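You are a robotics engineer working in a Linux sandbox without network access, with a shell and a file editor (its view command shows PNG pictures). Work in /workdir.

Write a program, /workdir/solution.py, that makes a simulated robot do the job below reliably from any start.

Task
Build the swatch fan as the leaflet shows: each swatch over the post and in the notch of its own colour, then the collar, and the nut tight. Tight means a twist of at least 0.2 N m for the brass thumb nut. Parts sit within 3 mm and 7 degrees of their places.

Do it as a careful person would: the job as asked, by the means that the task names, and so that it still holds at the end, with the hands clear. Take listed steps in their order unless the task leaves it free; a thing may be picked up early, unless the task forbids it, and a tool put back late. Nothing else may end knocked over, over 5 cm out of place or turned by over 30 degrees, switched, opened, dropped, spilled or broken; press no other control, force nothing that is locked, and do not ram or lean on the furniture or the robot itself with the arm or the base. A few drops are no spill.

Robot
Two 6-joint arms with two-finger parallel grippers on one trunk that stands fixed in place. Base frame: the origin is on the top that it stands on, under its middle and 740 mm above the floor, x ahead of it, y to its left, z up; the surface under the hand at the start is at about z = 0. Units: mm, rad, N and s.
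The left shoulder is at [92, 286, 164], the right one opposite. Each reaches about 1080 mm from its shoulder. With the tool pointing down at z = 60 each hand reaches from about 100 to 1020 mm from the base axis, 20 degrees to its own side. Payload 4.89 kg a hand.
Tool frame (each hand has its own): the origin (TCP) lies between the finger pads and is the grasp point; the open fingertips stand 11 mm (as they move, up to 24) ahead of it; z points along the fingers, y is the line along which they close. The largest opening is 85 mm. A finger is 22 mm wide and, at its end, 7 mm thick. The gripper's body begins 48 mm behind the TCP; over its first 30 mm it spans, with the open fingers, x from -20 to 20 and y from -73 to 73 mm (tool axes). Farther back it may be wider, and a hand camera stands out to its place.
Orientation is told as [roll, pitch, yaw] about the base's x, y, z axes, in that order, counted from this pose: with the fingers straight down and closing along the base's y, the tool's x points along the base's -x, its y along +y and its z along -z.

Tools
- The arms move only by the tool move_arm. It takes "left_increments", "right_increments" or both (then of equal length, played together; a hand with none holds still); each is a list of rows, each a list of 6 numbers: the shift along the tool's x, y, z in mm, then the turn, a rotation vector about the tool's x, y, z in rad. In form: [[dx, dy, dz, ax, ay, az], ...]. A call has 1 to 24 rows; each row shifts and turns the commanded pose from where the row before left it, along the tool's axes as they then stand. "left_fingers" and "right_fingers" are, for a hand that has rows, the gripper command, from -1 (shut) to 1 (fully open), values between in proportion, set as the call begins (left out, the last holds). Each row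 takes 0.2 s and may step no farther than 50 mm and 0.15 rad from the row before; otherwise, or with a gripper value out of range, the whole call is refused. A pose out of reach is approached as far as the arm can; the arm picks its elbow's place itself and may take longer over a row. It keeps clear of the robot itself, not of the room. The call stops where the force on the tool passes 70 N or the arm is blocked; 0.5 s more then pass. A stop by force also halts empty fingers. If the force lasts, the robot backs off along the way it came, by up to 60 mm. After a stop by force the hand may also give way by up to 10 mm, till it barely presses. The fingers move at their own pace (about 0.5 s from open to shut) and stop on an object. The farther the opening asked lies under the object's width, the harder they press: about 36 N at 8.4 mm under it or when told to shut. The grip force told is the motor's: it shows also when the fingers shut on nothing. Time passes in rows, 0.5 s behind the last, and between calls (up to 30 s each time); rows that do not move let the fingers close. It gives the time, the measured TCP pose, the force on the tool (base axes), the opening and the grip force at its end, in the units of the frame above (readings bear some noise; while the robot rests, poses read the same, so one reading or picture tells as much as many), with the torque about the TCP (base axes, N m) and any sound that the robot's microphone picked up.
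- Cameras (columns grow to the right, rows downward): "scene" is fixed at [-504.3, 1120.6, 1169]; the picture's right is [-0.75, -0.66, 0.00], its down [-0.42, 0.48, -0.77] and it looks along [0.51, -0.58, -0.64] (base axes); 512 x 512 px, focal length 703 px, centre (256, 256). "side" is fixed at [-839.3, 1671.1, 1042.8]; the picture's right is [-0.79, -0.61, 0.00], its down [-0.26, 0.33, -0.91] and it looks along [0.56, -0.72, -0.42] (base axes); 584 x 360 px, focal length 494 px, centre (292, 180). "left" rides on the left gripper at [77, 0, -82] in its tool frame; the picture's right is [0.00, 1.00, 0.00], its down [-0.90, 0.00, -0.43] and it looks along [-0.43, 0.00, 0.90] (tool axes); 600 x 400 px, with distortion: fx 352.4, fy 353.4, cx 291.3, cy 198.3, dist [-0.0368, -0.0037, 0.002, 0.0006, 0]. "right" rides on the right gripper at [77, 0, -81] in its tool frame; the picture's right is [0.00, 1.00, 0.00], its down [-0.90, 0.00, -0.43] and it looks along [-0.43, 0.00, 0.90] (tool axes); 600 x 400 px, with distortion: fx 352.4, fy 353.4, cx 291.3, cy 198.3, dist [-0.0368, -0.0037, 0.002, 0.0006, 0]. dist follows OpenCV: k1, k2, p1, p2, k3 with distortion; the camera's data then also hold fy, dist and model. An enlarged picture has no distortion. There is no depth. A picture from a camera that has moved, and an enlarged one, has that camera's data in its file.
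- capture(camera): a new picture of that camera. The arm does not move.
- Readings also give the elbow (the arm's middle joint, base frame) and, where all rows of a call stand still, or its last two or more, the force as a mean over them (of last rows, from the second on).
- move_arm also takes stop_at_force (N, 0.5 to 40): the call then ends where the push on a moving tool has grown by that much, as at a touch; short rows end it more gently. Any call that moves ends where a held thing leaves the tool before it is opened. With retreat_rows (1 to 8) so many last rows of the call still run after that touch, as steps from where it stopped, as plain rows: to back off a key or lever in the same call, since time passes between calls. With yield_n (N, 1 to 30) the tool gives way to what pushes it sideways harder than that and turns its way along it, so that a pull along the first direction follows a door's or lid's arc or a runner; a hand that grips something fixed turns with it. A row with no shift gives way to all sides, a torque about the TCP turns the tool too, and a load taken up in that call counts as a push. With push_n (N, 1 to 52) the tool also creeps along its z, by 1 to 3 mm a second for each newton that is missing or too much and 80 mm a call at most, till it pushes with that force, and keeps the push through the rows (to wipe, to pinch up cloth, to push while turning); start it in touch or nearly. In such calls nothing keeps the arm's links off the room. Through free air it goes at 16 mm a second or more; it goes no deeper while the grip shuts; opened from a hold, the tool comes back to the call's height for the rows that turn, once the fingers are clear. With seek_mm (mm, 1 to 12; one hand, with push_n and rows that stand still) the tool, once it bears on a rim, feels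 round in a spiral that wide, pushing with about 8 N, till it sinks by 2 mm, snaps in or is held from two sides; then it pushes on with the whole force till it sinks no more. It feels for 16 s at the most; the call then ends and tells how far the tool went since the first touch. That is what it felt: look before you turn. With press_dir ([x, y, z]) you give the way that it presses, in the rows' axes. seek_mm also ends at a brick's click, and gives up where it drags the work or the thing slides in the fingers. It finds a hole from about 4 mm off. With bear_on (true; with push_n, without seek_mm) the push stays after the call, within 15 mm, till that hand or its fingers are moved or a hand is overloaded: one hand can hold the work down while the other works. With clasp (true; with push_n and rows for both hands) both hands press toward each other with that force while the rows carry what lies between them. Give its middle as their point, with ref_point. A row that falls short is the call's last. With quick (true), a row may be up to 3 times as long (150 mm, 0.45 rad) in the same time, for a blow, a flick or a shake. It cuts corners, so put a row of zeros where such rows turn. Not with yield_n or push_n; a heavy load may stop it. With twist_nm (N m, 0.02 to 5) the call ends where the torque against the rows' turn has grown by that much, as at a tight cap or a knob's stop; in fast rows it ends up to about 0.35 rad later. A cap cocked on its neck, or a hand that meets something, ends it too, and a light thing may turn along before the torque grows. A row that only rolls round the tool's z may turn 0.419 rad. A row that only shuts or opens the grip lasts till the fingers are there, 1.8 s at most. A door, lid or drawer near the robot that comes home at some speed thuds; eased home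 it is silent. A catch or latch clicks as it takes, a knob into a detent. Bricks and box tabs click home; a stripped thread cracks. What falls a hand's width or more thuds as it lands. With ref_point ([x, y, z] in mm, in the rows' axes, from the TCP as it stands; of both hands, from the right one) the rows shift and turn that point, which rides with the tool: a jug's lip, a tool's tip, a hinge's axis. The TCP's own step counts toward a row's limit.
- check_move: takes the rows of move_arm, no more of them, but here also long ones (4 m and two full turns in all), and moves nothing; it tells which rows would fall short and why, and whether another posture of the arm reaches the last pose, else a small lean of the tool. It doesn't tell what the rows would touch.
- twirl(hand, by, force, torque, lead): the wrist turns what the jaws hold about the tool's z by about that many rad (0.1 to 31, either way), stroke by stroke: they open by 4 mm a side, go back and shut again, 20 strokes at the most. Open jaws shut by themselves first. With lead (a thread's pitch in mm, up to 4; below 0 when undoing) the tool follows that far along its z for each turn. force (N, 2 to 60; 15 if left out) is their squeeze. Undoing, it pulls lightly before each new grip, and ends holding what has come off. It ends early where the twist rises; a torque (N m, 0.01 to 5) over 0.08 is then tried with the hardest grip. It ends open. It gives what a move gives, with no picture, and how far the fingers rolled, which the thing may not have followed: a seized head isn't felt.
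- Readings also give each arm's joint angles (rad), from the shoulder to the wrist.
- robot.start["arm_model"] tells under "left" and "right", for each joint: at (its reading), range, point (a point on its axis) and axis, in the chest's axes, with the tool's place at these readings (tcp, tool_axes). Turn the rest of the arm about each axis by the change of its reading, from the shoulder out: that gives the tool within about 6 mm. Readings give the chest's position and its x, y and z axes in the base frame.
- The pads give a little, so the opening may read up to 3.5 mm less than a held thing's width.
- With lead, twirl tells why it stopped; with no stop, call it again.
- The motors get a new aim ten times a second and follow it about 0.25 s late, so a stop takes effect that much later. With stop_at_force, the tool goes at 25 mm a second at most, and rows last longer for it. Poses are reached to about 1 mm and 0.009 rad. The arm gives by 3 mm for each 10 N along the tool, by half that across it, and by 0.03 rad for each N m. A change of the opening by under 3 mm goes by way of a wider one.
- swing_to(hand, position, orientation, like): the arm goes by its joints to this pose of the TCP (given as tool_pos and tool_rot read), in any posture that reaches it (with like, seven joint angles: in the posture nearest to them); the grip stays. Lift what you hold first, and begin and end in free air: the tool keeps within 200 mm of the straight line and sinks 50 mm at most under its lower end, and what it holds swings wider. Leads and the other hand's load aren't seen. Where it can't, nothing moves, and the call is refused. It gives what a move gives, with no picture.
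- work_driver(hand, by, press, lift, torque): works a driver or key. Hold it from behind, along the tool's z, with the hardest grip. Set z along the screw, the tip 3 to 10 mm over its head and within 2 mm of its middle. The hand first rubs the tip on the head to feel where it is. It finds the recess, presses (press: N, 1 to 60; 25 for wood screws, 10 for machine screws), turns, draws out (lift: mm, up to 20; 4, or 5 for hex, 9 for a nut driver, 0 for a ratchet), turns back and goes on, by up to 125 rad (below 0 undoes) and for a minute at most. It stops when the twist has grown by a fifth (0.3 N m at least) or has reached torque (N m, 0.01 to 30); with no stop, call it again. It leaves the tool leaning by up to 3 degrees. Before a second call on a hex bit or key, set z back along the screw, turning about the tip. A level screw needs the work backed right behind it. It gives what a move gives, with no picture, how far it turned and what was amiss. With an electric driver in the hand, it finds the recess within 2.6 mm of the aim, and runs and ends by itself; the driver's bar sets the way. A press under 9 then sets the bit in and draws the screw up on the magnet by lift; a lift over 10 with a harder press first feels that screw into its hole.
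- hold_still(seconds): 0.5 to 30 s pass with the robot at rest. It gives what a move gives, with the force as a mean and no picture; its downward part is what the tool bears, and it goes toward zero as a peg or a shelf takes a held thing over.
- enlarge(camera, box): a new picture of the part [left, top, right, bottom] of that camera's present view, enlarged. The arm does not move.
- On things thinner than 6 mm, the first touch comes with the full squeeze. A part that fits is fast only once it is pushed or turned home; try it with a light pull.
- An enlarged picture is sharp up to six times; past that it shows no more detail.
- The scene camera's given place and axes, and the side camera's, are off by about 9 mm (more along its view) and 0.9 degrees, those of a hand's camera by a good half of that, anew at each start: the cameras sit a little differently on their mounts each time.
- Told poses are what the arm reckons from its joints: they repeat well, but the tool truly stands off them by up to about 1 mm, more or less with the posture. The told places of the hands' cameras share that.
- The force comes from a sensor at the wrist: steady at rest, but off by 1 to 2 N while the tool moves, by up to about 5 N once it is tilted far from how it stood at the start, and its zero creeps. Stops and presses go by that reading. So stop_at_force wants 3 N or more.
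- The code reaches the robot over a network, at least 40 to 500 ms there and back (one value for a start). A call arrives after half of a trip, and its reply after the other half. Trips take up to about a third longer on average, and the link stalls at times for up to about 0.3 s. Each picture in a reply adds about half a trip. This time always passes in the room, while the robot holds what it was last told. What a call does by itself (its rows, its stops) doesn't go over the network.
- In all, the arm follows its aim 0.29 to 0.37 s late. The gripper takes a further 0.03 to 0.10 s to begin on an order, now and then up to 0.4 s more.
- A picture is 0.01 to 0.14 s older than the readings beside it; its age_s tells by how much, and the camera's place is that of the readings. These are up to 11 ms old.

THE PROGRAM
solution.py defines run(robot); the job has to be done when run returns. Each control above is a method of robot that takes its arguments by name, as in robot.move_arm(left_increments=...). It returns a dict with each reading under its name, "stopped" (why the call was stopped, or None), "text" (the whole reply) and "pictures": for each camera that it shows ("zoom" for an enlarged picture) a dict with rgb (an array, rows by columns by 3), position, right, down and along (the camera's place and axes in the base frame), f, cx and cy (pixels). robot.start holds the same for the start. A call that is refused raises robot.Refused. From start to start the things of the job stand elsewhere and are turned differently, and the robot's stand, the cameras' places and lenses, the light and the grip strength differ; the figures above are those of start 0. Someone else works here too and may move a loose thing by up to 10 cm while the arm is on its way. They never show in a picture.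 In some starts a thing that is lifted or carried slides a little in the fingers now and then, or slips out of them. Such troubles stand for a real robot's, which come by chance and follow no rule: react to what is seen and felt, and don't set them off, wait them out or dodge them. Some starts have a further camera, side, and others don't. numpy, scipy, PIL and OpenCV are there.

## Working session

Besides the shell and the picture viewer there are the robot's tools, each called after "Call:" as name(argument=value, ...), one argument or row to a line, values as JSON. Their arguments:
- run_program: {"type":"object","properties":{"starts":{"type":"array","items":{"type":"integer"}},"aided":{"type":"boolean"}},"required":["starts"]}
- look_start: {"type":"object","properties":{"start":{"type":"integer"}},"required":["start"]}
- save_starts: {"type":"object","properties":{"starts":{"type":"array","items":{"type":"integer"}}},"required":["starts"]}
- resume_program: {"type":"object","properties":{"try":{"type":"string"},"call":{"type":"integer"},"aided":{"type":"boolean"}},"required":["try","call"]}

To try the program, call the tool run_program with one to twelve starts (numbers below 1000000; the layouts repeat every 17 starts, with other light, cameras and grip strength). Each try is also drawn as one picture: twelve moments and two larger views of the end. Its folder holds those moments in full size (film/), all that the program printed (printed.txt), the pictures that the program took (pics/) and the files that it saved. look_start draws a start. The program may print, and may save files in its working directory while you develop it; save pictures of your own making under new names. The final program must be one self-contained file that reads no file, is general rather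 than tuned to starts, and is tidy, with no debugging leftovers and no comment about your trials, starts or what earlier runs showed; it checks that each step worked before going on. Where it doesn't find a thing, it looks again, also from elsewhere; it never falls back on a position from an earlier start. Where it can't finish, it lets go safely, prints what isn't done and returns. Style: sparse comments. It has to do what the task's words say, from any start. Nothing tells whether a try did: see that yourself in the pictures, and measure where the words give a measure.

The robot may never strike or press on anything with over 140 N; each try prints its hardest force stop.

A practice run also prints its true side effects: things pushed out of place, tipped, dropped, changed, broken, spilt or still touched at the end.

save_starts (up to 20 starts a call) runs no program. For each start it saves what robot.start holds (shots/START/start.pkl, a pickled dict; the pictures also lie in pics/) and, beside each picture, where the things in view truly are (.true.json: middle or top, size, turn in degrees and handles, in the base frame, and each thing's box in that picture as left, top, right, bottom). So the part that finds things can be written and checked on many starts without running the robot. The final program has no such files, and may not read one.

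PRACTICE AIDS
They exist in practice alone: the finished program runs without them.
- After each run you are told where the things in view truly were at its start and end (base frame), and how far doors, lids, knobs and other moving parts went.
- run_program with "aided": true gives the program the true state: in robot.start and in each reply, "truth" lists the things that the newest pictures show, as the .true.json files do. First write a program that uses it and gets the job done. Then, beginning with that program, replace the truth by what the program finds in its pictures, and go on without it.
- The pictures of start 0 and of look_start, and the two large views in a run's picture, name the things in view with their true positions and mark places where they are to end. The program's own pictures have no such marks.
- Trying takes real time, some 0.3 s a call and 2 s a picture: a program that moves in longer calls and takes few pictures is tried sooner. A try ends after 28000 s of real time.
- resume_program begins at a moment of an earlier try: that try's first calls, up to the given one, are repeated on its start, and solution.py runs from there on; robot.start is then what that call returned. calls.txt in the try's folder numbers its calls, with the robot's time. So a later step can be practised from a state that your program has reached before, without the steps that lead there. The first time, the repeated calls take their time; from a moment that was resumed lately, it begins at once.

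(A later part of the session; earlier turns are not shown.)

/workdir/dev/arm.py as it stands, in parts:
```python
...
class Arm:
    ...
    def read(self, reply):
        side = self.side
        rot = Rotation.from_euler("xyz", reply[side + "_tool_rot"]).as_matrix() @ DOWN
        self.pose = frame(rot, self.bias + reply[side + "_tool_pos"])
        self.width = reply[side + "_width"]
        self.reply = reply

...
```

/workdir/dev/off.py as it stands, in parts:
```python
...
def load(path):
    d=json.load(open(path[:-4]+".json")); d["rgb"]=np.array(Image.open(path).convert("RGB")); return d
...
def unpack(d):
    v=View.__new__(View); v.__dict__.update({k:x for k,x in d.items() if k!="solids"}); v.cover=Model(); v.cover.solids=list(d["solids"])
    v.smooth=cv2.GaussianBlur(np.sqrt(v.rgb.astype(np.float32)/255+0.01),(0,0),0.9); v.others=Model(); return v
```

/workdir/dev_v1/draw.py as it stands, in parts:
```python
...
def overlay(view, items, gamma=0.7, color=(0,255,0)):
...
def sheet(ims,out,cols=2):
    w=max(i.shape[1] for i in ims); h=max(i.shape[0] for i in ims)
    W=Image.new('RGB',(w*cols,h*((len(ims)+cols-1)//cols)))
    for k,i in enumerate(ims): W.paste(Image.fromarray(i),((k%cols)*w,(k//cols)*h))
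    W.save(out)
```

```bash
cd /workdir && cat dev/arm.py
```

```text
DOWN = np.diag([-1.0, 1.0, -1.0])
CAMERA = (76.9, 0.0, -81.9)
WRIST, SIDEWAYS, UPPER_ARM, FOREARM, TWIST_LIMIT = 242.0, 133.3, 425.0, 392.2, 3.02
CEILING, LEVEL, ROOM = 295.0, 112.0, 45.0
PITCH = 1.0


class Setback(Exception):
    """A step went wrong, and may be tried again."""


def tool_rot(yaw, pitch=0.0):
    return about_z(yaw) @ turn([0, pitch, 0]) @ DOWN


def lean_of(axis):
    """The shortest turn that takes straight up to this axis."""
    v = np.cross(UP, axis)
    return v / max(norm(v), 1e-9) * math.atan2(norm(v), axis[2])


def tilt_of(axis):
    return math.acos(np.clip(axis[2], -1, 1))


def yaw_of(rot):
    level = turn(-lean_of(rot[:, 2])) @ rot
    return math.atan2(level[1, 0], level[0, 0])


def apart(a, b):
    return norm(a[:3, 3] - b[:3, 3]), norm(rotvec(a[:3, :3].T @ b[:3, :3]))


def tip_ahead(width):
    return math.sqrt(57.5 ** 2 - (width / 2 - 6.6) ** 2) - 33.6


def pad_model(width):
    m, tip, facing = Model(1.0), tip_ahead(width), unit(np.array([1.0, 0, -1]))
    for s in (-1, 1):
        face, inner, outer = s * (width / 2 + np.array([0.12, 1.39, 6.46]))
        rear, bend = tip - 37.8, tip - 5.5
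        m.lines([(11.17, inner, bend), (11.17, inner, rear), (11.17, outer, rear), (11.17, outer, bend)], facing)
        m.lines([(-11.17, face, rear), (-11.17, face, bend)], facing)
        m.lines([(-5.6, face, tip), (5.6, face, tip)], facing)
        m.lines([(10.17, face, tip - 2.36), (10.17, outer, tip - 2.36)], facing)
    return m


def hand_model(width):
    m, tip = Model(50), tip_ahead(width)
    for s in (-1, 1):
        for x, out, z0, z1 in ((11.6, 7.5, tip - 39, tip + 0.5), (8, 14, tip - 39, tip - 8), (20, 75, -70, tip - 36)):
            y = sorted((s * (width / 2 - 0.3), s * (width / 2 + out)))
            m.solid(rect(-x, x, *y, z0), rect(-x, x, *y, z1), weights=(0, 0, 0))
    return m


@cache
def hand_points(width):
    """Points on the outside of the fingers, the gripper's body and the camera."""
    tip = tip_ahead(width)
    layers = [(5.6, 0, 7, 0), (11, 0, 7, 3), (11, 0, 14, 9), (11, 0, 16, 20), (14, 0, 28, 38), (20, 0, 55, 60)]
    points = [(x, s * (width / 2 + y), tip - back) for half, y0, y1, back in layers for s in (-1, 1)
              for x in np.linspace(-half, half, 5) for y in np.linspace(y0, y1, 4)]
    return np.vstack([points, rect(60, 105, -25, 25, -66), rect(-75, 105, -25, 25, -80), ring(45, -90, 8)])


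class Arm:
    """pose is where the tool stands, aim where it was told to go, camera the camera's frame on the tool."""

    def __init__(self, robot, side):
        self.robot, self.side = robot, side
        self.out = 1.0 if side == "left" else -1.0
        self.base = np.array(robot.start["arm_model"][side]["point"][0]) + robot.start["chest position"]
        self.room, self.front = ROOM, 400.0
        self.bias = np.zeros(3)
        self.read(robot.start)
        self.aim = self.pose
        self.lens = View(robot.start["pictures"][side])
        self.white = self.lens.white
        self.camera = self.nominal = frame(self.pose[:3, :3].T @ self.lens.told[:3, :3], CAMERA)
        self.camera_fit, self.camera_wanted = 0.0, 0.9
        self.load = self.held = None
        self.crowded = False

    def read(self, reply):
        side = self.side
        rot = Rotation.from_euler("xyz", reply[side + "_tool_rot"]).as_matrix() @ DOWN
        self.pose = frame(rot, self.bias + reply[side + "_tool_pos"])
        self.width = reply[side + "_width"]
        self.reply = reply

    def call(self, control, **arguments):
        try:
            return getattr(self.robot, control)(**arguments)
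        except self.robot.Refused as refusal:
            raise Setback(f"{control} was refused: {refusal}") from refusal

    def heading(self, T):
        d = (T[:3, 3] - WRIST * T[:3, 2] - self.base)[:2]
        return math.atan2(d[1], d[0]) + self.out * math.asin(min(1.0, SIDEWAYS / norm(d)))

    def twist(self, T):
        return wrap(yaw_of(T[:3, :3] @ DOWN) - self.heading(T))

    def radius(self, T):
        return norm((T[:3, 3] - WRIST * T[:3, 2] - self.base)[:2])

    def outreach(self, T):
        """How far the elbow or the wrist stands out beside the arm's base; infinite where the joints fall short."""
        ahead = math.sqrt(max(self.radius(T) ** 2 - SIDEWAYS ** 2, 0)) - 100
        rise = T[2, 3] - WRIST * T[2, 2] - self.base[2]
        stretch = math.hypot(ahead, rise)
        if ahead < 35 or not 125 < stretch < 795 or abs(self.twist(T)) > TWIST_LIMIT:
            return math.inf
        bend = math.acos((UPPER_ARM ** 2 + stretch ** 2 - FOREARM ** 2) / (2 * UPPER_ARM * stretch))
        elbow = UPPER_ARM * math.cos(math.atan2(rise, ahead) + bend)
        return max(d * self.out * math.sin(self.heading(T)) for d in (elbow, ahead))

    def reaches(self, T, slack=0.0):
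        """Whether the arm has room for this pose, with the hand over the work and clear of the leaflet beyond it."""
        return self.outreach(T) < self.room + slack and np.max(carry(T, hand_points(40)) @ [1, 0, -0.5]) < self.front + slack

    def can(self, poses):
        poses = [T for T in poses if sum(apart(T, self.aim)) > 0.01]
        slack = 10 + np.clip(self.outreach(self.aim) - self.room, 0, 200)
        if not all(self.reaches(T, slack) for T in poses):
            return False
        try:
            reply = self.robot.check_move(**{self.side + "_increments": self.rows(poses or [self.aim], 2000, math.pi)})
        except self.robot.Refused:
            return False
        self.crowded |= "other arm" in reply["text"]
        return "fall short" not in reply["text"]

    def rows(self, poses, step, swing=0.14):
        rows, at = [], self.aim
        for T in poses:
            shift, spin = T[:3, 3] - at[:3, 3], rotvec(at[:3, :3].T @ T[:3, :3])
            n = max(1, math.ceil(norm(shift) / step), math.ceil(norm(spin) / swing))
            rows += [np.r_[(at[:3, :3] @ turn(spin * i / n)).T @ shift / n, spin / n].tolist() for i in range(n)]
            at = T
        return rows

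    def play(self, poses, step=40.0, swing=0.14, rest=1, **options):
        """Goes through these poses; tells whether the tool got there unhindered."""
        goal = poses[-1] if poses else self.aim
        rows = self.rows(poses, step, swing) + [[0.0] * 6] * rest
        for i in range(0, len(rows), 24):
            self.read(self.call("move_arm", **{self.side + "_increments": rows[i:i + 24]}, **options))
            if self.reply["stopped"]:
                break
        gap, angle = apart(self.pose, goal)
        arrived = gap < 6 + 0.02 * norm((goal - self.aim)[:3, 3]) and angle < 0.05 and not self.reply["stopped"]
        line = (goal - self.aim)[:3, 3]
        if arrived:
            self.aim = goal
        elif len(poses) == 1 and angle < 0.05 and line.any() and "stop_at_force" in options:
            self.aim = shifted(goal, unit(line) * (unit(line) @ (self.pose - goal)[:3, 3]))
        else:
            self.aim = self.pose
        if self.load and self.width < self.load.width - 4.5:
            part, self.load = self.load, None
            part.T = self.pose @ self.held
            raise Setback(f"the {part.name} slipped out of the fingers")
        return arrived

    def move(self, poses, step=40.0, **options):
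        if not self.play(poses, step, **options):
            raise Setback(f"the {self.side} arm did not get through")

    def trust(self, share):
        """Takes this share of the gap between aim and pose as an error in the aim, the rest as the joints' sticking."""
        lag = rotvec(self.pose[:3, :3] @ self.aim[:3, :3].T)
        self.aim = frame(turn(share * lag) @ self.aim[:3, :3], self.aim[:3, 3] + share * (self.pose - self.aim)[:3, 3])

    def outside(self, pos):
        """This place, moved to where the hand can turn clear of the mast, the arm's base and what stands ahead."""
        near = max(240, self.base[0] + math.sqrt(max(310 ** 2 - (pos[1] - self.base[1]) ** 2, 0)))
        far = max(near, self.front + 0.5 * pos[2] - 115)
        places = [np.r_[x, pos[1:]] for x in np.linspace(np.clip(pos[0], near, far), far, 8)]
        return min(places, key=lambda p: max(self.room, self.outreach(self.posed(p, np.zeros(3), 0.0))))

    def posed(self, pos, lean, twist):
        rot = turn(lean)
        return frame(rot @ tool_rot(self.heading(frame(rot @ DOWN, pos)) + twist), pos)

    def route(self, a, b, level=LEVEL):
        """Up, out from the robot, across while the wrist turns within its range, in again and down."""
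        up, over = (shifted(T, UP * max(0.0, level - T[2, 3])) for T in (a, b))
        if norm((over - up)[:2, 3]) < 70 and abs(self.twist(over) - self.twist(up)) < 0.5:
            return [up, over, b]
        ends = []
        for T in (up, over):
            pos = self.outside(T[:3, 3])
            twist = self.twist(T) + self.heading(T) - self.heading(frame(T[:3, :3], pos))
            ends.append(np.r_[pos, lean_of(-T[:3, 2]), np.clip(twist, -2.9, 2.9)])
        return [up, *(self.posed(self.outside(x[:3]), x[3:6], x[6]) for x in np.linspace(*ends, 5)), over, b]

    def travel(self, T, level=LEVEL):
        up, *across, over, _ = self.route(self.aim, T, level)
        self.move([up, up, *across, over, over, T], rest=2)

    def reach_any(self, poses):
        """Goes to the first of these poses that the arm can get to."""
        for T in poses:
            if self.can(self.route(self.aim, T)):
                self.travel(T)
                return True
        return False

    def berths(self):
        """Poses out of the other arm's way."""
        found = []
        for heading in self.out * np.array([0.5, 1.85, 0.25, 0.0]):
            ways = [(r, heading - self.out * math.asin(SIDEWAYS / r)) for r in (420, 350)]
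            poses = [frame(tool_rot(heading), np.r_[(self.base + r * about_z(a)[:, 0])[:2], 250]) for r, a in ways]
            found += [T for T in poses if self.reaches(T)][:1]
        return found

    def park(self, anew=False):
        """Goes to a berth, or on to the next one."""
        berths = self.berths()
        here = [i for i, T in enumerate(berths) if apart(self.aim, T)[0] < 5]
        if here and anew:
            self.reach_any(berths[here[0] + 1:] + berths[:here[0]])
        if not here and not self.reach_any(berths):
            raise Setback(f"the {self.side} arm cannot get out of the way")

    def rise(self, axis):
        if self.aim[2, 3] < LEVEL - 1:
            self.move([shifted(self.aim, axis * (LEVEL - self.aim[2, 3]))], step=12)

    def fingers(self, width):
        self.play([], rest=3, **{self.side + "_fingers": float(np.clip(width / 42.5 - 1, -1, 1))})

    def twirl(self, by, torque):
        """Screws on by up to this angle; tells whether the twist rose."""
        self.read(self.call("twirl", hand=self.side, by=by, lead=PITCH, torque=torque))
        self.aim = self.pose
        return bool(self.reply["stopped"])

    def torque(self):
        return -np.dot(self.reply[self.side + "_moment"], self.pose[:3, 2])

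    def wrench(self, torque, push):
        """Turns what lies between the fingers bit by bit, up to this twist; returns the most that it bore."""
        idle = []
        for _ in range(4):
            self.play([])
            idle.append(self.torque())
        self.fingers(0)
        felt = [0.0, 0.0, 0.0]
        while len(felt) < 36 and np.mean(felt[-3:]) < torque:
            self.play([self.aim @ frame(about_z(0.025))], swing=0.01, rest=2, **(dict(push_n=push) if push else {}))
            felt.append(self.torque() - np.mean(idle))
        self.fingers(self.width + 12)
        self.aim = self.pose
        return np.convolve(felt, np.ones(3) / 3).max()

    def look(self, points=None, margin=0.0):
        """A picture of the whole view, or enlarged on these points."""
        mount = inv(self.nominal) @ self.camera
        if points is None:
            view = View(self.call("capture", camera=self.side)["pictures"][self.side], mount)
            self.white = view.white
        else:
            points, T, size = np.atleast_2d(points), self.pose @ self.camera, self.lens.size
            px = self.lens.pixels(points, T)
            pad = margin * self.lens.f[0] / norm(points.mean(0) - T[:3, 3])
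            half = size * np.clip(np.max((np.ptp(px, axis=0) / 2 + pad) / size), 1 / 12, 0.5)
            mid = np.clip((px.min(0) + px.max(0)) / 2, half, size - half)
            box = [int(round(v)) for v in np.r_[mid - half, mid + half]]
            view = View(self.call("enlarge", camera=self.side, box=box)["pictures"]["zoom"], mount, self.white)
        seen = view.told @ inv(self.nominal)
        self.bias, self.pose = self.bias + (seen - self.pose)[:3, 3], seen
        view.cover.add(hand_model(self.width), self.pose)
        return view

    def ready(self):
        """Opens an empty hand for a look, and learns the camera's mount till that is known well."""
        if not self.load:
            if self.width < 80:
                self.fingers(85)
            if self.camera_fit < self.camera_wanted:
                self.camera_wanted -= 0.015
                self.find_camera()

    def viewpoints(self, target, distance=300.0, unlike=None):
        """Poses that show this place above the fingers, the handiest first; from another side than the view unlike."""
        sight = self.camera[:3, 3] + distance * unit(self.camera[:3, :3] @ [0, -0.17, 1])
        found = []
        for pitch in (0.0, -0.3, 0.35, 0.7):
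            for yaw in np.arange(12) * math.pi / 6:
                rot = tool_rot(yaw, pitch)
                T = frame(rot, target - rot @ sight)
                alike = unit(unlike.eye - target) @ unit((T @ self.camera)[:3, 3] - target) if unlike else 0.0
                if alike < 0.92 and T[2, 3] < CEILING and self.reaches(T):
                    found.append((abs(self.twist(T) - self.twist(self.aim)) + 8 * abs(pitch) + 50 * max(0, alike - 0.78), T))
        return [T for _, T in sorted(found, key=lambda f: f[0])]

    def find_camera(self):
        """Finds how the camera sits on its mount from pictures of the open fingers."""
        pads, spread = pad_model(self.width), [6, 6, 6, 0.015, 0.015, 0.015]
        wide = self.look()
        wide.cover = Model()
        guesses = slide(wide, pads, [shifted(self.pose, d * wide.T[:3, 2]) for d in range(-28, 29, 2)], 20, keep=8)
        guesses = [fit([wide], pads, T, spread, (1.5, 1, 0.7, 0.5, 0.4))[0] for T, _ in guesses]
        corners = pads.edges[:, :3]
        views = [self.look(carry(guesses[0], corners[s * corners[:, 1] > 0]), 6) for s in (-1, 1)]
        for view in views:
            view.cover = Model()
        T, quality = best(fit(views, pads, T, spread, (0.8, 0.6, 0.4, 0.3, 0.3)) for T in guesses)
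        if quality > self.camera_fit:
            self.camera, self.camera_fit = inv(T) @ view.T, quality
```

```bash
cd /workdir && cat dev/job.py
```

```text
TIGHT = 0.2


class Job:
    def __init__(self, robot):
        self.arms = [Arm(robot, side) for side in ("left", "right")]
        self.stand, self.collar, self.nut = Stand(), Collar(), Nut()
        self.swatches = [Swatch(k) for k in range(len(COLOURS))]
        self.loose = self.swatches + [self.collar, self.nut]
        self.homes, self.span = [], (-500.0, 500.0)
        self.active = self.arms[1]

    def known(self, *without):
        return [t for t in [self.stand] + self.loose if t.T is not None and t not in without]

    def scene(self, *without):
        scene = Model()
        for thing in self.known(*without):
            if not any(arm.load is thing for arm in self.arms):
                scene.add(thing.model, thing.T, 0)
        return scene

    def bound(self):
        """Keeps the arms to where the stand and the swatches have been found."""
        self.homes = [swatch.T for swatch in self.swatches if swatch.T is not None]
        y = np.vstack([thing.points() for thing in self.known(self.collar, self.nut)])[:, 1]
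        self.span = y.min(), y.max()
        for arm, spare in zip(self.arms, (500, 230)):
            arm.room = max(ROOM, np.max(arm.out * (y - arm.base[1])) + spare)
            if self.homes:
                arm.front = np.median([carry(T, self.swatches[0].outline)[:, 0].max() for T in self.homes]) + 50

    def within(self, p):
        return (p[..., 0] < self.active.front) & (p[..., 1] > self.span[0] - 200) & (p[..., 1] < self.span[1] + 200)

    def use(self, arm, anew=False):
        self.arms[arm is self.arms[0]].park(anew)
        self.active, arm.crowded = arm, False

    def by_handiness(self, y):
        return sorted(self.arms, key=lambda arm: -arm.out * y - 100 * (arm is self.active) - 2000 * bool(arm.load))

    def draw_back(self):
        for arm in sorted(self.arms, key=lambda arm: arm.out * arm.pose[1, 3]):
            x, y, z = arm.pose[:3, 3]
            arm.play([frame(arm.pose[:3, :3], [at, y, min(z, CEILING)]) for at in (x, 360)])
            arm.park()

    def look_over(self, y, across=False):
        """Two wide views of the work top at this y."""
        views = []
        for x, z, pitch in ((350, 290, 0.0), (280, 270, 0.44)):
            for arm in sorted(self.arms, key=lambda arm: -arm.out * y):
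                yaws = [0.0, math.pi / 2 * arm.out * (pitch == 0)][::-1 if across else 1]
                poses = [frame(tool_rot(yaw, pitch), [x + d, y, z]) for d in (0, 50, 100) for yaw in yaws]
                poses = list(filter(arm.reaches, poses))
                if poses:
                    self.use(arm)
                    if arm.reach_any(poses):
                        arm.ready()
                        views.append(arm.look())
                        break
        return views

    def explore(self):
        """Looks over the work top, going on outward as far as the stand and the swatches lie."""
        views, visited, stations = [], [], [-200, 200]
        while stations:
            visited += stations
            views += [view for y in stations for view in self.look_over(y)]
            for thing in [self.stand] + self.swatches:
                thing.T = thing.spot(views, lambda p: p[..., 0] < 900, [], thing.lies[:1])
            if self.known():
                self.bound()
            stations = [y for y in self.span if len(self.known()) <= len(self.swatches) and all(abs(y - done) > 100 for done in visited)]
        if not self.homes:
            raise Setback("no swatches are to be seen")
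        self.find([self.collar, self.nut], views)

    def survey(self, thing, attempt):
        low, high = self.span
        stations = [(low + high) / 2, low + 50, high - 50] if attempt % 2 else [low + 130, high - 130]
        self.find([thing], [view for y in stations for view in self.look_over(y, attempt % 2)])

    def find(self, things, views):
        for thing in things:
            T = thing.spot(views, self.within, self.holes_taken(thing), thing.lies)
            thing.T = thing.T if T is None else T

    def holes_taken(self, thing):
        return [carry(t.T, (0, 0, getattr(t, "height", HUB))) for t in self.known(thing, self.stand)]

    def face(self, thing, unlike=None):
        """Brings a hand's camera to bear on this thing."""
        target = thing.points().mean(0)
        for arm in self.by_handiness(target[1]):
            poses = arm.viewpoints(target, unlike=unlike)
            if poses:
                self.use(arm)
                if arm.reach_any(poses):
                    arm.ready()
                    return arm
        raise Setback(f"no hand gets a view of the {thing.name}")

    def inspect(self, thing, unlike=None):
        """Measures the pose of a thing from two sides; returns the views, and whether it is there."""
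        arm, scene, last = self.face(thing, unlike), self.scene(thing), thing.T
        views = [arm.look(thing.points(), 25)]
        T, quality = thing.match(views, scene)
        if quality < thing.sure:
            middle = thing.points().mean(0)
            T = thing.spot([arm.look()], lambda p: self.within(p) & (norm((p - middle)[..., :2], axis=-1) < 170),
                           self.holes_taken(thing), thing.lies)
            if T is not None:
                thing.T = T
                views = [arm.look(thing.points(), 25)]
                T, quality = thing.match(views, scene)
        if quality > 0.7 * thing.sure:
            thing.T = T
            arm = self.face(thing, views[0])
            views.append(arm.look(thing.points(), 25))
            T, quality = thing.match(views, scene)
        thing.T = last
        if len(views) < 2 or quality < thing.sure:
            return views, False
        if thing is self.stand:
            for part in self.known(thing):
                if self.at_post(part):
                    part.T = T @ inv(last) @ part.T
        thing.T = T
        if thing is not self.stand and self.at_post(thing):
            among = [view.among(self.scene(self.stand)) for view in views]
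            S, quality = fit(among, self.stand.model, self.stand.T, [2, 2, 2, 0.002, 0.002, 0.02], pivot=(0, 0, 30))
            self.stand.T = S if quality > self.stand.sure else self.stand.T
        return views, True

    def at_post(self, part):
        return norm(carry(inv(self.stand.T), part.T[:3, 3])[:2]) < 12

    def locate(self, thing):
        views = [None]
        for attempt in range(4):
            if attempt >= 2 or thing.T is None:
                self.survey(thing, attempt)
            if thing.T is not None:
                views, there = self.inspect(thing, views[0])
                if there:
                    return views
                thing.ruled_out += [thing.points().mean(0)] * (attempt > 0)
        thing.ruled_out = []
        raise Setback(f"the {thing.name} is nowhere to be seen")

    def way_in(self, part, held, yaw):
        """The tool's poses beside the post, over it and at the seat, for a part held so."""
        seat = self.stand.T @ part.seat @ frame(about_z(yaw))
        over = seat @ frame(pos=[0, 0, POST + 8 - part.seat[2, 3]]) @ inv(held)
        hub = held[0, 3]
        aside = [hub - 40, -24, 0] if hub < -10 else [-max(24, 40 - hub), 0, 0]
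        shift = over[:3, :3] @ aside
        return [shifted(over, shift - seat[:3, 2] * (seat[:3, 2] @ shift)), over, seat @ inv(held)]

    def seat_yaws(self, arm, part, held):
        """The turns of the part on the post that this arm's joints allow, the handiest first."""
        if tilt_of(-held[:3, 2]) > 0.3:
            return []
        ways = {yaw: self.way_in(part, held, yaw) for yaw in part.seat_yaws}
        return sorted((yaw for yaw, way in ways.items() if all(map(arm.reaches, way))), key=lambda y: abs(arm.twist(ways[y][0])))

    def seat_yaw(self, arm, part, held):
        for yaw in self.seat_yaws(arm, part, held):
            aside, *rest = self.way_in(part, held, yaw)
            if arm.can(arm.route(arm.aim, aside) + rest):
                return yaw
        return None

    def clearance(self, scene, tool, width, floor):
        points = carry(tool, hand_points(width) - [0, 0, 2])
        return min(scene.room(points), points[:, 2].min() - floor)

    def plan(self, part, grips):
        """An arm and a grip for this part: one that takes it to the post if there is any, else one to relay it."""
        scene, floor = self.scene(part), min(BOARD, part.T[2, 3])
        grips = [(cost + 5 * max(0, -self.clearance(scene, part.T @ grip, part.width + 12, floor)), grip)
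                 for grip, cost in grips]
        for direct, worst in ((True, 1.4), (True, 8), (False, 40)):
            for arm in self.by_handiness((part.T[1, 3] + self.stand.T[1, 3]) / 2):
                usable = [(cost + 0.3 * abs(arm.twist(part.T @ grip)) + 3 * (grip[0, 0] > 0 and part in self.swatches), grip)
                          for cost, grip in grips if cost < worst and arm.reaches(part.T @ grip)
                          and (not direct or self.seat_yaws(arm, part, inv(grip)))]
                usable = [grip for _, grip in sorted(usable, key=lambda u: u[0])[:14]]
                for anew in (False, True, True):
                    if not usable or anew and not arm.crowded:
                        break
                    self.use(arm, anew)
                    for grip in usable:
                        if (arm.can(arm.route(arm.aim, self.hover(part, grip)) + [part.T @ grip])
                                and (not direct or self.seat_yaw(arm, part, inv(grip)) is not None)):
                            return arm, grip
        raise Setback(f"no hand gets at the {part.name}")

    def hover(self, part, grip, back=30.0):
        return part.T @ grip @ frame(pos=[0, 0, -back])

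    def approach(self, part, grips):
        """Brings an open hand round this part, after a last look from just above it."""
        arm, grip = self.plan(part, grips)
        arm.fingers(part.width + 12)
        arm.travel(self.hover(part, grip))
        view = arm.look(carry(part.T, [(0, 0, 0), 1.7 * grip[:3, 3] * [1, 1, 0]]), 20).among(self.scene(part))
        arm.trust(0.7)
        T, quality = part.near([view], part.T, np.minimum(part.spread, [4, 4, 2, 0.01, 0.01, 1]), 10)
        if quality < 0.35:
            raise Setback(f"the {part.name} is no longer where it was")
        part.T = T
        arm.move([self.hover(part, grip, 8)], step=12)
        if not arm.play([part.T @ grip], step=1.5, stop_at_force=4):
            if (inv(arm.pose) @ part.T @ grip)[2, 3] > 2.2:
                raise Setback(f"the fingers met something beside the {part.name}")
            arm.move([arm.aim @ frame(pos=[0, 0, -0.7])])
        return arm

    def pick(self, part):
        arm = self.approach(part, part.grips())
        held = inv(arm.pose) @ part.T
        arm.fingers(0)
        if abs(arm.width - part.width) > 3:
            arm.fingers(part.width + 12)
            raise Setback(f"the fingers did not get hold of the {part.name}")
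        arm.load, arm.held = part, held
        arm.rise(self.stand.T[:3, 2])

    def sight(self, arm, part):
        """Measures, from beside the post, how the part sits in the fingers and just where the post stands."""
        stand = self.stand
        marks = np.vstack([(arm.pose @ arm.held)[:3, 3], carry(stand.T, [(0, 0, POST), part.seat[:3, 3]])])
        views = [arm.look(), arm.look(marks, 16)]
        arm.trust(0.5)
        spread = np.minimum(part.spread, [3, 1, 2, 0.03, 0.08, 0.03])
        grip = arm.pose @ frame(pos=[0, 0, tip_ahead(part.width) - part.depth])
        starts = [grip @ nudge([0, 0, 0, 0, a, 0]) @ inv(grip) @ arm.pose @ arm.held for a in (0, 0.1, -0.1, 0.25, -0.25)]
        T, quality = part.near(views, starts[0], spread)
        if quality < 0.55:
            T, quality = best([(T, quality)] + [part.near(views, P, spread, 8) for P in starts])
        if quality < 0.3:
            raise Setback(f"the {part.name} is not to be made out in the fingers")
        arm.held = inv(arm.pose) @ T
        views = [view.among(Model().add(part.model, T, 0)) for view in views]
        S, _ = stand.near(views, stand.T, [2, 2, 1, 0.001, 0.001, 0.02])
        S, quality = fit(views[1:], stand.top, S, [1, 1, 0.01, 1e-4, 1e-4, 1e-4], (0.6, 0.4, 0.3, 0.3))
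        if quality < 0.25:
            raise Setback("the post is no longer where it was")
        stand.T = S

    def thread(self, arm, part, yaw):
        """Lowers the held part over the post to its seat, with a small wiggle wherever it catches."""
        seat = self.stand.T @ part.seat @ frame(about_z(yaw))

        def at(z, x=0.0, y=0.0, spin=0.0):
            return seat @ frame(about_z(spin), [x, y, z]) @ inv(arm.held)

        arm.move([at(POST + 4 - part.seat[2, 3])], step=15)
        caught, catches, way = math.inf, 0, 0.0
        while catches < 6:
            free = arm.play([at(-2)], step=0.8, stop_at_force=4)
            x, y, z = (inv(seat) @ arm.pose @ arm.held)[:3, 3]
            if free or z < 1.8:
                return seat
            if z < caught - 2:
                caught, catches, way = z, 0, math.atan2(-y, -x)
            catches += 2 if z + part.seat[2, 3] > POST - 2 else 1
            arm.move([at(z - 0.8, math.cos(way), math.sin(way), 0.012 * (-1) ** catches), at(z - 0.8)], step=0.4, swing=0.005)
            way += 2.1
        raise Setback(f"the {part.name} does not go down the post")

    def let_go(self, arm, T):
        part, arm.load = arm.load, None
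        part.T = T
        arm.fingers(part.width + 8)
        arm.rise(self.stand.T[:3, 2])

    def spots(self, part):
        """Free places to lay this part down, in the row where the swatches lay, the handiest first."""
        middle = np.mean(self.homes, 0)[:, 3]
        row = [(d, T @ frame(pos=[0 if part in self.swatches else 43, d * np.sign((inv(T) @ middle)[1]), 0]))
               for T in self.homes for d in (0, 70, 120, 170)]
        scene, body = self.scene(part), np.linspace(*part.outline[[0, len(part.outline) // 2]], 12)
        row = [(2 * d + abs(T[1, 3] - self.stand.T[1, 3]), T) for d, T in row if scene.room(carry(T, body)) > 32]
        return [T for _, T in sorted(row, key=lambda r: r[0])]

    def set_down(self, arm):
        part, scene = arm.load, self.scene()
        for spot in self.spots(part):
            tools = [spot @ frame(about_z(yaw)) @ inv(arm.held) for yaw in part.seat_yaws]
            for tool in sorted(tools, key=lambda T: abs(arm.twist(T))):
                above, below = shifted(tool, 8 * UP), shifted(tool, (-6 - spot[2, 3]) * UP)
                if self.clearance(scene, tool, part.width + 8, spot[2, 3] - 2) > 0 and arm.can(arm.route(arm.aim, above) + [below]):
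                    arm.travel(above)
                    arm.play([below], step=1.0, stop_at_force=3)
                    return self.let_go(arm, arm.pose @ arm.held)
        raise Setback(f"there is no place to lay the {part.name} down")

    def deliver(self, arm, part):
        """Takes the held part to its seat, or else lays it down for a better grip; tells which."""
        yaw = self.seat_yaw(arm, part, arm.held)
        if yaw is not None:
            arm.travel(self.way_in(part, arm.held, yaw)[0])
            self.sight(arm, part)
            if tilt_of(-arm.held[:3, 2]) < 0.3:
                self.let_go(arm, self.thread(arm, part, yaw))
                return True
        self.set_down(arm)
        return False

    def recover(self):
        self.active.rise(self.stand.T[:3, 2])
        self.locate(self.stand)

    def mount(self, part):
        placed, shaken, setbacks = False, False, 0
        for _ in range(16):
            try:
                if shaken:
                    self.recover()
                    shaken = False
                arm = next((arm for arm in self.arms if arm.load), None)
                if arm:
                    self.use(arm)
                    placed = self.deliver(arm, part) if setbacks < 3 else self.set_down(arm)
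                    continue
                self.locate(part)
                if part.sits(inv(self.stand.T @ part.seat) @ part.T):
                    return
                if placed:
                    raise Setback(f"the {part.name} does not sit in its place")
                self.pick(part)
                setbacks = 0
            except Setback as setback:
                print(f"Trying again: {setback}.")
                placed, shaken, setbacks = False, True, setbacks + 1
        raise Setback(f"the {part.name} could not be put in its place")

    def at_nut(self):
        nut, stand = self.nut, self.stand.T
        nut.T = frame(stand[:3, :3] @ about_z(yaw_of(stand[:3, :3].T @ nut.T[:3, :3])), nut.T[:3, 3])
        return self.approach(nut, nut.grips([0.0]))

    def screw(self):
        """Runs the nut down the post till the twist rises, and then feels how much it bears."""
        for _ in range(6):
            arm = self.at_nut()
            held = inv(arm.pose) @ self.nut.T
            rose = arm.twirl(15, TIGHT + 0.1)
            self.nut.T = arm.pose @ held
            arm.rise(self.stand.T[:3, 2])
            if rose:
                break
        borne = 0.0
        for push in (0, 6, 6):
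            if rose and borne < TIGHT + 0.05:
                arm = self.at_nut()
                borne = max(borne, arm.wrench(TIGHT + 0.07, push))
                arm.rise(self.stand.T[:3, 2])
        return borne

    def tighten(self):
        for _ in range(4):
            self.mount(self.nut)
            try:
                borne = self.screw()
                self.locate(self.nut)
                gap = carry(inv(self.stand.T @ self.collar.seat), self.nut.T[:3, 3])[2] - self.collar.height
                if borne > TIGHT + 0.01 and gap < 2:
                    return borne
                raise Setback(f"the nut bears {borne:.2f} N m and stands {gap:.1f} mm over the collar")
            except Setback as setback:
                print(f"Trying again: {setback}.")
                self.recover()
        raise Setback("the nut could not be made tight")

    def review(self):
        views = self.locate(self.stand)
        for swatch in self.swatches:
            if not swatch.resembles(views, self.stand.T @ swatch.seat):
                raise Setback(f"the {swatch.name} is not seen in its notch")

    def build(self):
        self.draw_back()
        self.explore()
        self.locate(self.stand)
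        for part in self.swatches + [self.collar]:
            self.mount(part)
            self.loose.remove(part)
            self.stand.take(part)
        borne = self.tighten()
        self.loose.remove(self.nut)
        self.review()
        return borne

    def stand_down(self):
        for arm in sorted(self.arms, key=lambda arm: arm is not self.active):
            for step in (lambda: arm.rise(UP), lambda: arm.load and self.set_down(arm), arm.park):
                try:
                    step()
                except Setback as setback:
                    print(f"While clearing the hands: {setback}.")


def run(robot):
    job = Job(robot)
    try:
        print(f"The fan is built, and the nut bore {job.build():.2f} N m.")
    except Setback as setback:
        print(f"Not finished: {setback}. Not done: {', '.join(part.name for part in job.loose) or 'the last check'}.")
    finally:
        job.stand_down()
```

```bash
cd /workdir && cat dev/hooks.py dev/off.py dev/mk.py dev/resume.py dev/x_drop.py dev/x_nut.py; cat /tmp/shape.py; ls runs
```

```text
# ---- dev hooks ----
import pickle, time, traceback
from PIL import Image
exec(open("/workdir/dev/draw.py").read())
np.set_printoptions(precision=2, suppress=True, linewidth=200)
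DEV = dict(n=0, truth={}, calls=0, t=0.0, job=None)
def six(T): return f"{T[:3,3]} {np.degrees(rotvec(T[:3,:3]))}"
def log(*a): print(f"[{DEV['calls']} {DEV['t']:.0f}s]", *a)
class Spy:
    def __init__(s, r): s.r = r; s.start = r.start; s.Refused = r.Refused
    def __getattr__(s, n):
        def f(**k):
            DEV["calls"] += 1
            o = getattr(s.r, n)(**k)
            DEV["t"] = o.get("t", DEV["t"])
            if n in ("capture", "enlarge"): DEV["truth"].update({t["name"]: t for t in o.get("truth", [])})
            if o.get("stopped") and "force on the tool changed" not in o["stopped"]: log("STOP", n, o["stopped"][:200])
            if n == "check_move" and "fall short" in o["text"] and VERBOSE > 1: log("check", o["text"][:260].replace("\n", " | "))
            return o
        return f
VERBOSE = 1
def err(thing, T):
    key = {"collar": "steel collar", "nut": "brass thumb nut", "stand": "swatch stand"}.get(thing.name, thing.name)
    t = DEV["truth"].get(key)
    if t is None or T is None: return ""
    c = (36.5, 0, 34) if thing.name == "stand" else (61, 0, 3) if "swatch" in thing.name else (0, 0, thing.height / 2)
    return f"err {carry(T, c) - t['centre']}"
def save(views, items, tag):
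    DEV["n"] += 1
    sheet([overlay(v, items) for v in views], f"dbg_{DEV['n']:03d}_{tag.split()[0]}.jpg", len(views))
def wrap_(cls, name):
    def deco(g):
        f = getattr(cls, name)
        setattr(cls, name, lambda *a, **k: g(f, *a, **k))
    return deco
@wrap_(Thing, "match")
def _(f, s, views, scene):
    t0 = time.process_time(); T0 = s.T; T, q = f(s, views, scene)
    save([v.among(scene) for v in views], [(s.model, T0 if T is None else T)], s.name + f"_m{len(views)}")
    log(f"#{DEV['n']} match {s.name} x{len(views)} q={q:.2f}", six(T) if T is not None else None, err(s, T), f"cpu {time.process_time()-t0:.1f}")
    if len(views) > 1 or q < s.sure + 0.1: pickle.dump((s.name, T0, T, q, dict(DEV['truth']), {t.name: t.T for t in DEV['job'].known()}, [{k: x for k, x in v.__dict__.items() if k not in ("smooth", "tints", "cover")} | {"solids": v.cover.solids} for v in views], scene.solids), open(f"m_{DEV['n']:03d}.pkl", "wb"))
    return T, q
_near = Thing.near
def near_(s, views, T, spread, reach=4.0):
    P, q = _near(s, views, T, spread, reach)
    who = traceback.extract_stack()[-2].name
    if who in ("approach", "sight"):
        save(views, [(s.model, P)], s.name.split()[0] + "_" + who); log(f"#{DEV['n']} {who} {s.name} q={q:.2f} moved", six(inv(T) @ P))
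    return P, q
Thing.near = near_
@wrap_(Job, "find")
def _(f, s, things, views):
    t0 = time.process_time(); old = [t.T for t in things]; f(s, things, views)
    log("find", len(views), "views", [(t.name, "missing" if t.T is o else err(t, t.T) or t.T[:3, 3]) for t, o in zip(things, old)], f"cpu {time.process_time()-t0:.1f}")
@wrap_(Job, "explore")
def _(f, s):
    f(s); log("explored", [(t.name, "missing" if t.T is None else err(t, t.T) or t.T[:3, 3]) for t in [s.stand] + s.swatches], np.round(s.span), [(round(a.room), round(a.front)) for a in s.arms])
@wrap_(Arm, "find_camera")
def _(f, s):
    f(s); log("camera", s.side, round(s.camera_fit, 2), six(inv(s.nominal) @ s.camera))
@wrap_(Job, "plan")
def _(f, s, part, grips):
    t0 = time.process_time(); arm, grip = f(s, part, grips); log("plan", part.name, arm.side, six(grip @ frame(DOWN)), f"twist {arm.twist(part.T @ grip):.2f} cpu {time.process_time()-t0:.1f}"); return arm, grip
@wrap_(Arm, "play")
def _(f, s, poses, *a, **k):
    ok = f(s, poses, *a, **k); job = DEV["job"]
    if "stop_at_force" in k and s.load: log("   down", (inv(job.stand.T @ s.load.seat) @ s.pose @ s.held)[:3, 3], "free" if ok else "stop")
    elif not ok: log("   not arrived", s.side, apart(s.pose, poses[-1]) if poses else "", (s.reply["stopped"] or "")[:150])
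    return ok
for cls_ in (Swatch, Washer):
    @wrap_(cls_, "sits")
    def _(f, s, off):
        ok = f(s, off)
        if norm(off[:3, 3]) < 25: log("sits", s.name, ok, six(off))
        return ok
@wrap_(Job, "set_down")
def _(f, s, arm):
    log("set down", arm.load.name, six(arm.held)); return f(s, arm)
@wrap_(Job, "__init__")
def _(f, s, robot):
    f(s, robot); DEV["job"] = s
def dump_state(job, name):
    pickle.dump(dict(things={t.name: t.T for t in [job.stand] + job.swatches + [job.collar, job.nut]}, loose=[t.name for t in job.loose], span=job.span, homes=job.homes,
        arms=[{k: getattr(a, k) for k in ("aim", "bias", "camera", "nominal", "camera_fit", "camera_wanted", "room", "front", "white")} for a in job.arms],
        lens=[{k: x for k, x in a.lens.__dict__.items() if k in ("f", "c", "size")} for a in job.arms], active=job.arms.index(job.active), calls=DEV["calls"]), open(name, "wb"))
@wrap_(Job, "mount")
def _(f, s, part):
    log("=====", part.name); dump_state(s, f"state_{part.name.split()[0]}.pkl"); f(s, part)
    if part is s.nut: dump_state(s, "state_screw.pkl")
@wrap_(Arm, "twirl")
def _(f, s, *a):
    r = f(s, *a); log("twirl", s.side, s.reply.get("fingers rolled"), s.reply.get("strokes"), s.reply["stopped"], f"twist {s.twist(s.pose):.2f}"); return r
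@wrap_(Arm, "wrench")
def _(f, s, *a):
    c = DEV["calls"]; r = f(s, *a); log("wrench", a, round(r, 3), "calls", DEV["calls"] - c); return r
@wrap_(Job, "pick")
def _(f, s, part):
    f(s, part); log("   holding", s.active.width, "grip N", s.active.reply[s.active.side + "_gripper_force"])
@wrap_(Job, "review")
def _(f, s):
    old = Thing.resembles
    def res(t, views, T):
        if t is not s.stand: log("review", t.name, likeness(views, t.probes, np.r_[T[:3, 3], Rotation.from_matrix(T[:3, :3]).as_euler("ZYX")][None]))
        return old(t, views, T)
    Thing.resembles = res; f(s)
_run = run
def run(robot):
    import builtins, io
    out, real = open("log.txt", "w"), builtins.print
    def quiet(*a, **k):
        real(*a, **k, file=out); out.flush()
        if not str(a[0]).startswith("["): real(f"[{DEV['calls']}]", *a, **k)
    globals()["print"] = quiet
    _run(Spy(robot)); log("end; cpu", round(time.process_time()))
import json,pickle
for f in ("core","arm","parts","things","job","draw"): exec(open(f"/workdir/dev/{f}.py").read())
np.set_printoptions(precision=2, suppress=True, linewidth=160)
def load(path):
    d=json.load(open(path[:-4]+".json")); d["rgb"]=np.array(Image.open(path).convert("RGB")); return d
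import glob
def survey(s):
    A=pickle.load(open(glob.glob(f"/workdir/runs/02[12]_start{s}/survey.pkl")[0],"rb")); V=[]; truth={}
    for a in A:
        v=View(a["pic"],a["mount"]); v.cover=Model().add(hand_model(a["width"]),a["pose"]); v.side=a["side"]; V.append(v)
        truth.update({t["name"]:t for t in a["truth"]})
    return V,truth
def truth_pose(t):
    c=np.array(t["centre"]); R=about_z(math.radians(t["yaw"]+90))
    if t["name"]=="swatch stand": return frame(R,c-36.5*R[:,0]-[0,0,34])
    if t["name"].endswith("swatch"): return frame(R,c-61*R[:,0]-[0,0,3])
    return frame(R,c-[0,0,t["size"][2]/2])
def unpack(d):
    v=View.__new__(View); v.__dict__.update({k:x for k,x in d.items() if k!="solids"}); v.cover=Model(); v.cover.solids=list(d["solids"])
    v.smooth=cv2.GaussianBlur(np.sqrt(v.rgb.astype(np.float32)/255+0.01),(0,0),0.9); v.others=Model(); return v
import sys
parts=["core","arm","parts","things","job"]+(["hooks"] if "-d" in sys.argv else [])+[a for a in sys.argv[1:] if not a.startswith("-")]
s="".join(open(f"/workdir/dev/{p}.py").read() for p in parts)
open("/workdir/solution.py","w").write(s); compile(s,"solution.py","exec"); print(len(s.splitlines()),"lines")


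def restore(robot, state, start):
    """A Job as it was at a saved state of an earlier try."""
    S = pickle.load(open(state, "rb")); first = pickle.load(open(f"/workdir/shots/{start % 17}/start.pkl", "rb"))
    robot = Spy(robot); now = robot.r.start
    robot.start = {**first, **{k: v for k, v in now.items() if k not in ("pictures", "arm_model")}}
    job = Job(robot); DEV["calls"] = S["calls"]; DEV["n"] = 500
    for t in [job.stand] + job.loose: t.T = S["things"][t.name]
    for t in list(job.loose):
        if t.name not in S["loose"]: job.loose.remove(t); job.stand.take(t)
    job.span, job.homes, job.active = S["span"], S["homes"], job.arms[S["active"]]
    for a, d, l in zip(job.arms, S["arms"], S["lens"]):
        a.__dict__.update(d); a.lens.__dict__.update(l); a.read(robot.start)
    return robot, job


def run(robot):
    robot = Spy(robot); job = Job(robot); rng = np.random.default_rng(int(abs(robot.start["left_tool_pos"][0]) * 10))
    job.draw_back(); job.explore(); job.locate(job.stand)
    keep = []
    def pack(v): return {k: x for k, x in v.__dict__.items() if k not in ("smooth", "tints", "cover")} | {"solids": v.cover.solids}
    if abs(job.stand.T[0, 3] - 315) < 8 and abs(job.stand.T[1, 3] + 22) < 8:
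        red = job.swatches[0]; job.locate(red); arm = job.active; shape = []
        for yaw, pitch in ((0, 0.44), (0, 0), (0, -0.45), (0.8, 0), (1.57, 0.2), (1.57, -0.2), (1.57, -0.55), (2.5, 0), (-2.5, 0), (-1.57, 0), (-1.57, -0.5), (-0.8, -0.3)):
            rot = tool_rot(yaw, pitch); sight = arm.camera[:3, 3] + 215 * unit(arm.camera[:3, :3] @ [0, -0.2, 1])
            T = frame(rot, carry(red.T, (80, 0, 2)) - rot @ sight)
            if T[2, 3] > 62 and arm.reach_any([T]):
                shape.append([pack(arm.look(carry(red.T, pts), m)) for pts, m in (([(95, 0, 2), (133, 0, 2)], 8), ([(-11, 0, 0), (133, 0, 0)], 8))])
        pickle.dump((shape, red.T), open("shape.pkl", "wb"))
    dropped = []
    for k, part in enumerate(job.swatches + [job.collar, job.nut]):
        try:
            job.locate(part); job.pick(part); arm = job.active
            yaw = job.seat_yaw(arm, part, arm.held); T = job.way_in(part, arm.held, yaw or 0.0)[0]
            if k % 2: T = frame(tool_rot(0), [job.homes[0][0, 3] - 40, part.T[1, 3], 95])
            arm.travel(T)
            if k in (1, 2, 3, 7):
                roll = dict([(1, 1.2), (2, 0.7), (3, 1.45), (7, 1.2)])[k] * -arm.out
                R = shifted(frame(turn([roll, 0, 0]) @ T[:3, :3], T[:3, 3]), 20 * UP)
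                if k != 2 and arm.can([R]): arm.move([R])
                elif k == 2: arm.move([T @ nudge([0, 0, -10, 0.5, 0, 0])])
            arm.load = None; arm.fingers(60); arm.play([T], rest=4); arm.rise(UP); arm.fingers(85)
            key = {"collar": "steel collar", "nut": "brass thumb nut"}.get(part.name, part.name)
            DEV["truth"].pop(key, None); target = T[:3, 3] * [1, 1, 0] + [0, 0, 15]
            arm.reach_any(arm.viewpoints(target)); wide = [arm.look()]
            if key not in DEV["truth"]: wide += job.look_over(T[1, 3])
            t = DEV["truth"][key]; part.T = frame(about_z(math.radians(t["yaw"] + 90)), t["centre"]) @ frame(pos=-part.outline.mean(0))
            views = []
            for i in range(3):
                arm = job.face(part, views[-1] if views else None); views.append(arm.look(part.points(), 25))
            log(part.name, t, "from", T[:3, 3])
            keep.append((part.name, t, job.stand.T, [pack(v) for v in wide], [pack(v) for v in views]))
            sheet([overlay(v, []) for v in views], f"drop_{k}.jpg", 3); part.T = None
            pickle.dump(keep, open("drops.pkl", "wb"))
        except (Setback, KeyError) as e:
            log("setback", part.name, repr(e)); job.active.load = None; job.active.fingers(85); job.active.rise(UP)


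def run(robot):
    robot, job = restore(robot, "/workdir/runs/024_start12/state_screw.pkl", 12)
    arm, nut, stand = job.active, job.nut, job.stand
    arm.aim = arm.pose
    nut.T = frame(about_z(yaw_of(arm.pose[:3,:3]@DOWN)), [314.2,-23.6,62.5])
    grip = frame(DOWN,[0,0,3+tip_ahead(25)])
    def measure():
        arm.move([job.hover(nut, grip)], step=10)
        w = arm.look(); v = arm.look(nut.points(), 10); arm.trust(.7)
        nut.T, q = nut.near([v], nut.T, [3,3,2,1e-3,1e-3,.3])
        stand.T, q2 = stand.near([w.among(job.scene(stand))], stand.T, [3,3,1,1e-3,1e-3,.05])
        print("\n  nut", six(nut.T), round(q,2), "stand", six(stand.T), round(q2,2), "REL", np.degrees(yaw_of(nut.T[:3,:3])-yaw_of(stand.T[:3,:3]))%30,
              [(t["yaw"]) for t in DEV["truth"].values() if "nut" in t["name"] or "stand" in t["name"]])
    def show(tag):
        r=arm.reply; print(tag, r["right_tool_pos"][2], r["right_tool_rot"][2], r["right_moment"][2], r["right_width"], r["right_gripper_force"], r["stopped"] or "", end=" | ")
    for push in (0, 7):
        measure()
        arm.move([nut.T@grip], step=8, rest=3); arm.fingers(0); show("shut")
        opt = dict(push_n=push, bear_on=True) if push else {}
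        for i in range(24):
            arm.read(robot.move_arm(right_increments=[[0,0,0,0,0,0.008]]*3+[[0]*6]*2, **opt)); show("")
            if abs(arm.reply["right_moment"][2])>0.5: break
        arm.aim = arm.pose
        arm.fingers(37); arm.aim = arm.pose
    measure()
exec(open('/workdir/dev/off.py').read())
from scipy.optimize import least_squares
shape,T0=pickle.load(open('/workdir/runs/032_start12/shape.pkl','rb')); print(len(shape))
V=[(unpack(a),unpack(b)) for a,b in shape]
hub=washer_model(HUB)
stem=Model().solid(rect(14,92,-5.9,5.9,0.5),rect(14,92,-5.9,5.9,4.4),weights=(1,0,1))
T,q=fit([b for a,b in V],Model().add(hub).add(stem),T0,[4,4,4,.05,.05,.05]); print(T,q)
ims=[]
for a,b in V:
    im=overlay(a,[]); 
    for x in (95,100,110,120,130,135):
        for z,c in ((0,(0,255,0)),(5,(0,255,255))):
            for y in (-8,0,8):
                u,v=a.pixels(carry(T,(x,y,z))); cv2.circle(im,(int(u),int(v)),2,c,-1)
    ims.append(im)
sheet(ims,'/tmp/a.jpg',3); pickle.dump(T,open('/tmp/T.pkl','wb'))
002_start5
003_start5
004_start5
005_start0
006_start10
006_start13
007_start5
008_start1
008_start5
008_start8
009_start1
009_start12
009_start5
009_start8
010_start11
010_start6
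011_start11
012_start11
013_start11
013_start8
014_start8
015_start11
016_start11
017_start11
018_start5
019_start12
020_start12
021_start17
021_start18
021_start19
021_start20
021_start21
021_start22
021_start23
021_start24
021_start25
022_start26
022_start27
022_start28
022_start29
022_start30
022_start31
022_start32
022_start33
023_start1
024_start12
025_start12
026_start12
027_start12
028_start12
029_start0
029_start11
029_start14
029_start7
030_start12
030_start14
030_start7
031_start12
031_start14
031_start7
032_start11
032_start12
032_start3
032_start5
```

```bash
cd /workdir && cat dev/draw.py && cat > /tmp/shape2.py <<'EOF'
exec(open('/workdir/dev/off.py').read())
shape,T0=pickle.load(open('/workdir/runs/032_start12/shape.pkl','rb'))
V=[(unpack(a),unpack(b)) for a,b in shape]
sheet([overlay(a,[]) for a,b in V],'/tmp/a.jpg',3)
EOF
python3 /tmp/shape2.py
```

```text
import numpy as np, cv2
from PIL import Image
def overlay(view, items, gamma=0.7, color=(0,255,0)):
    im=(255*(view.rgb/255.)**gamma).astype(np.uint8).copy()
    for model,T in items:
        e=model.visible((np.linalg.inv(T)@np.r_[view.eye,1])[:3])
        P=e[:,:3]@T[:3,:3].T+T[:3,3]
        if not len(P): continue
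        P=P[view.shows(P)]
        for u,v in view.pixels(P): cv2.circle(im,(int(round(u*16)),int(round(v*16))),12,color,-1,cv2.LINE_AA,4)
    return im
def sheet(ims,out,cols=2):
    w=max(i.shape[1] for i in ims); h=max(i.shape[0] for i in ims)
    W=Image.new('RGB',(w*cols,h*((len(ims)+cols-1)//cols)))
    for k,i in enumerate(ims): W.paste(Image.fromarray(i),((k%cols)*w,(k//cols)*h))
    W.save(out)
```

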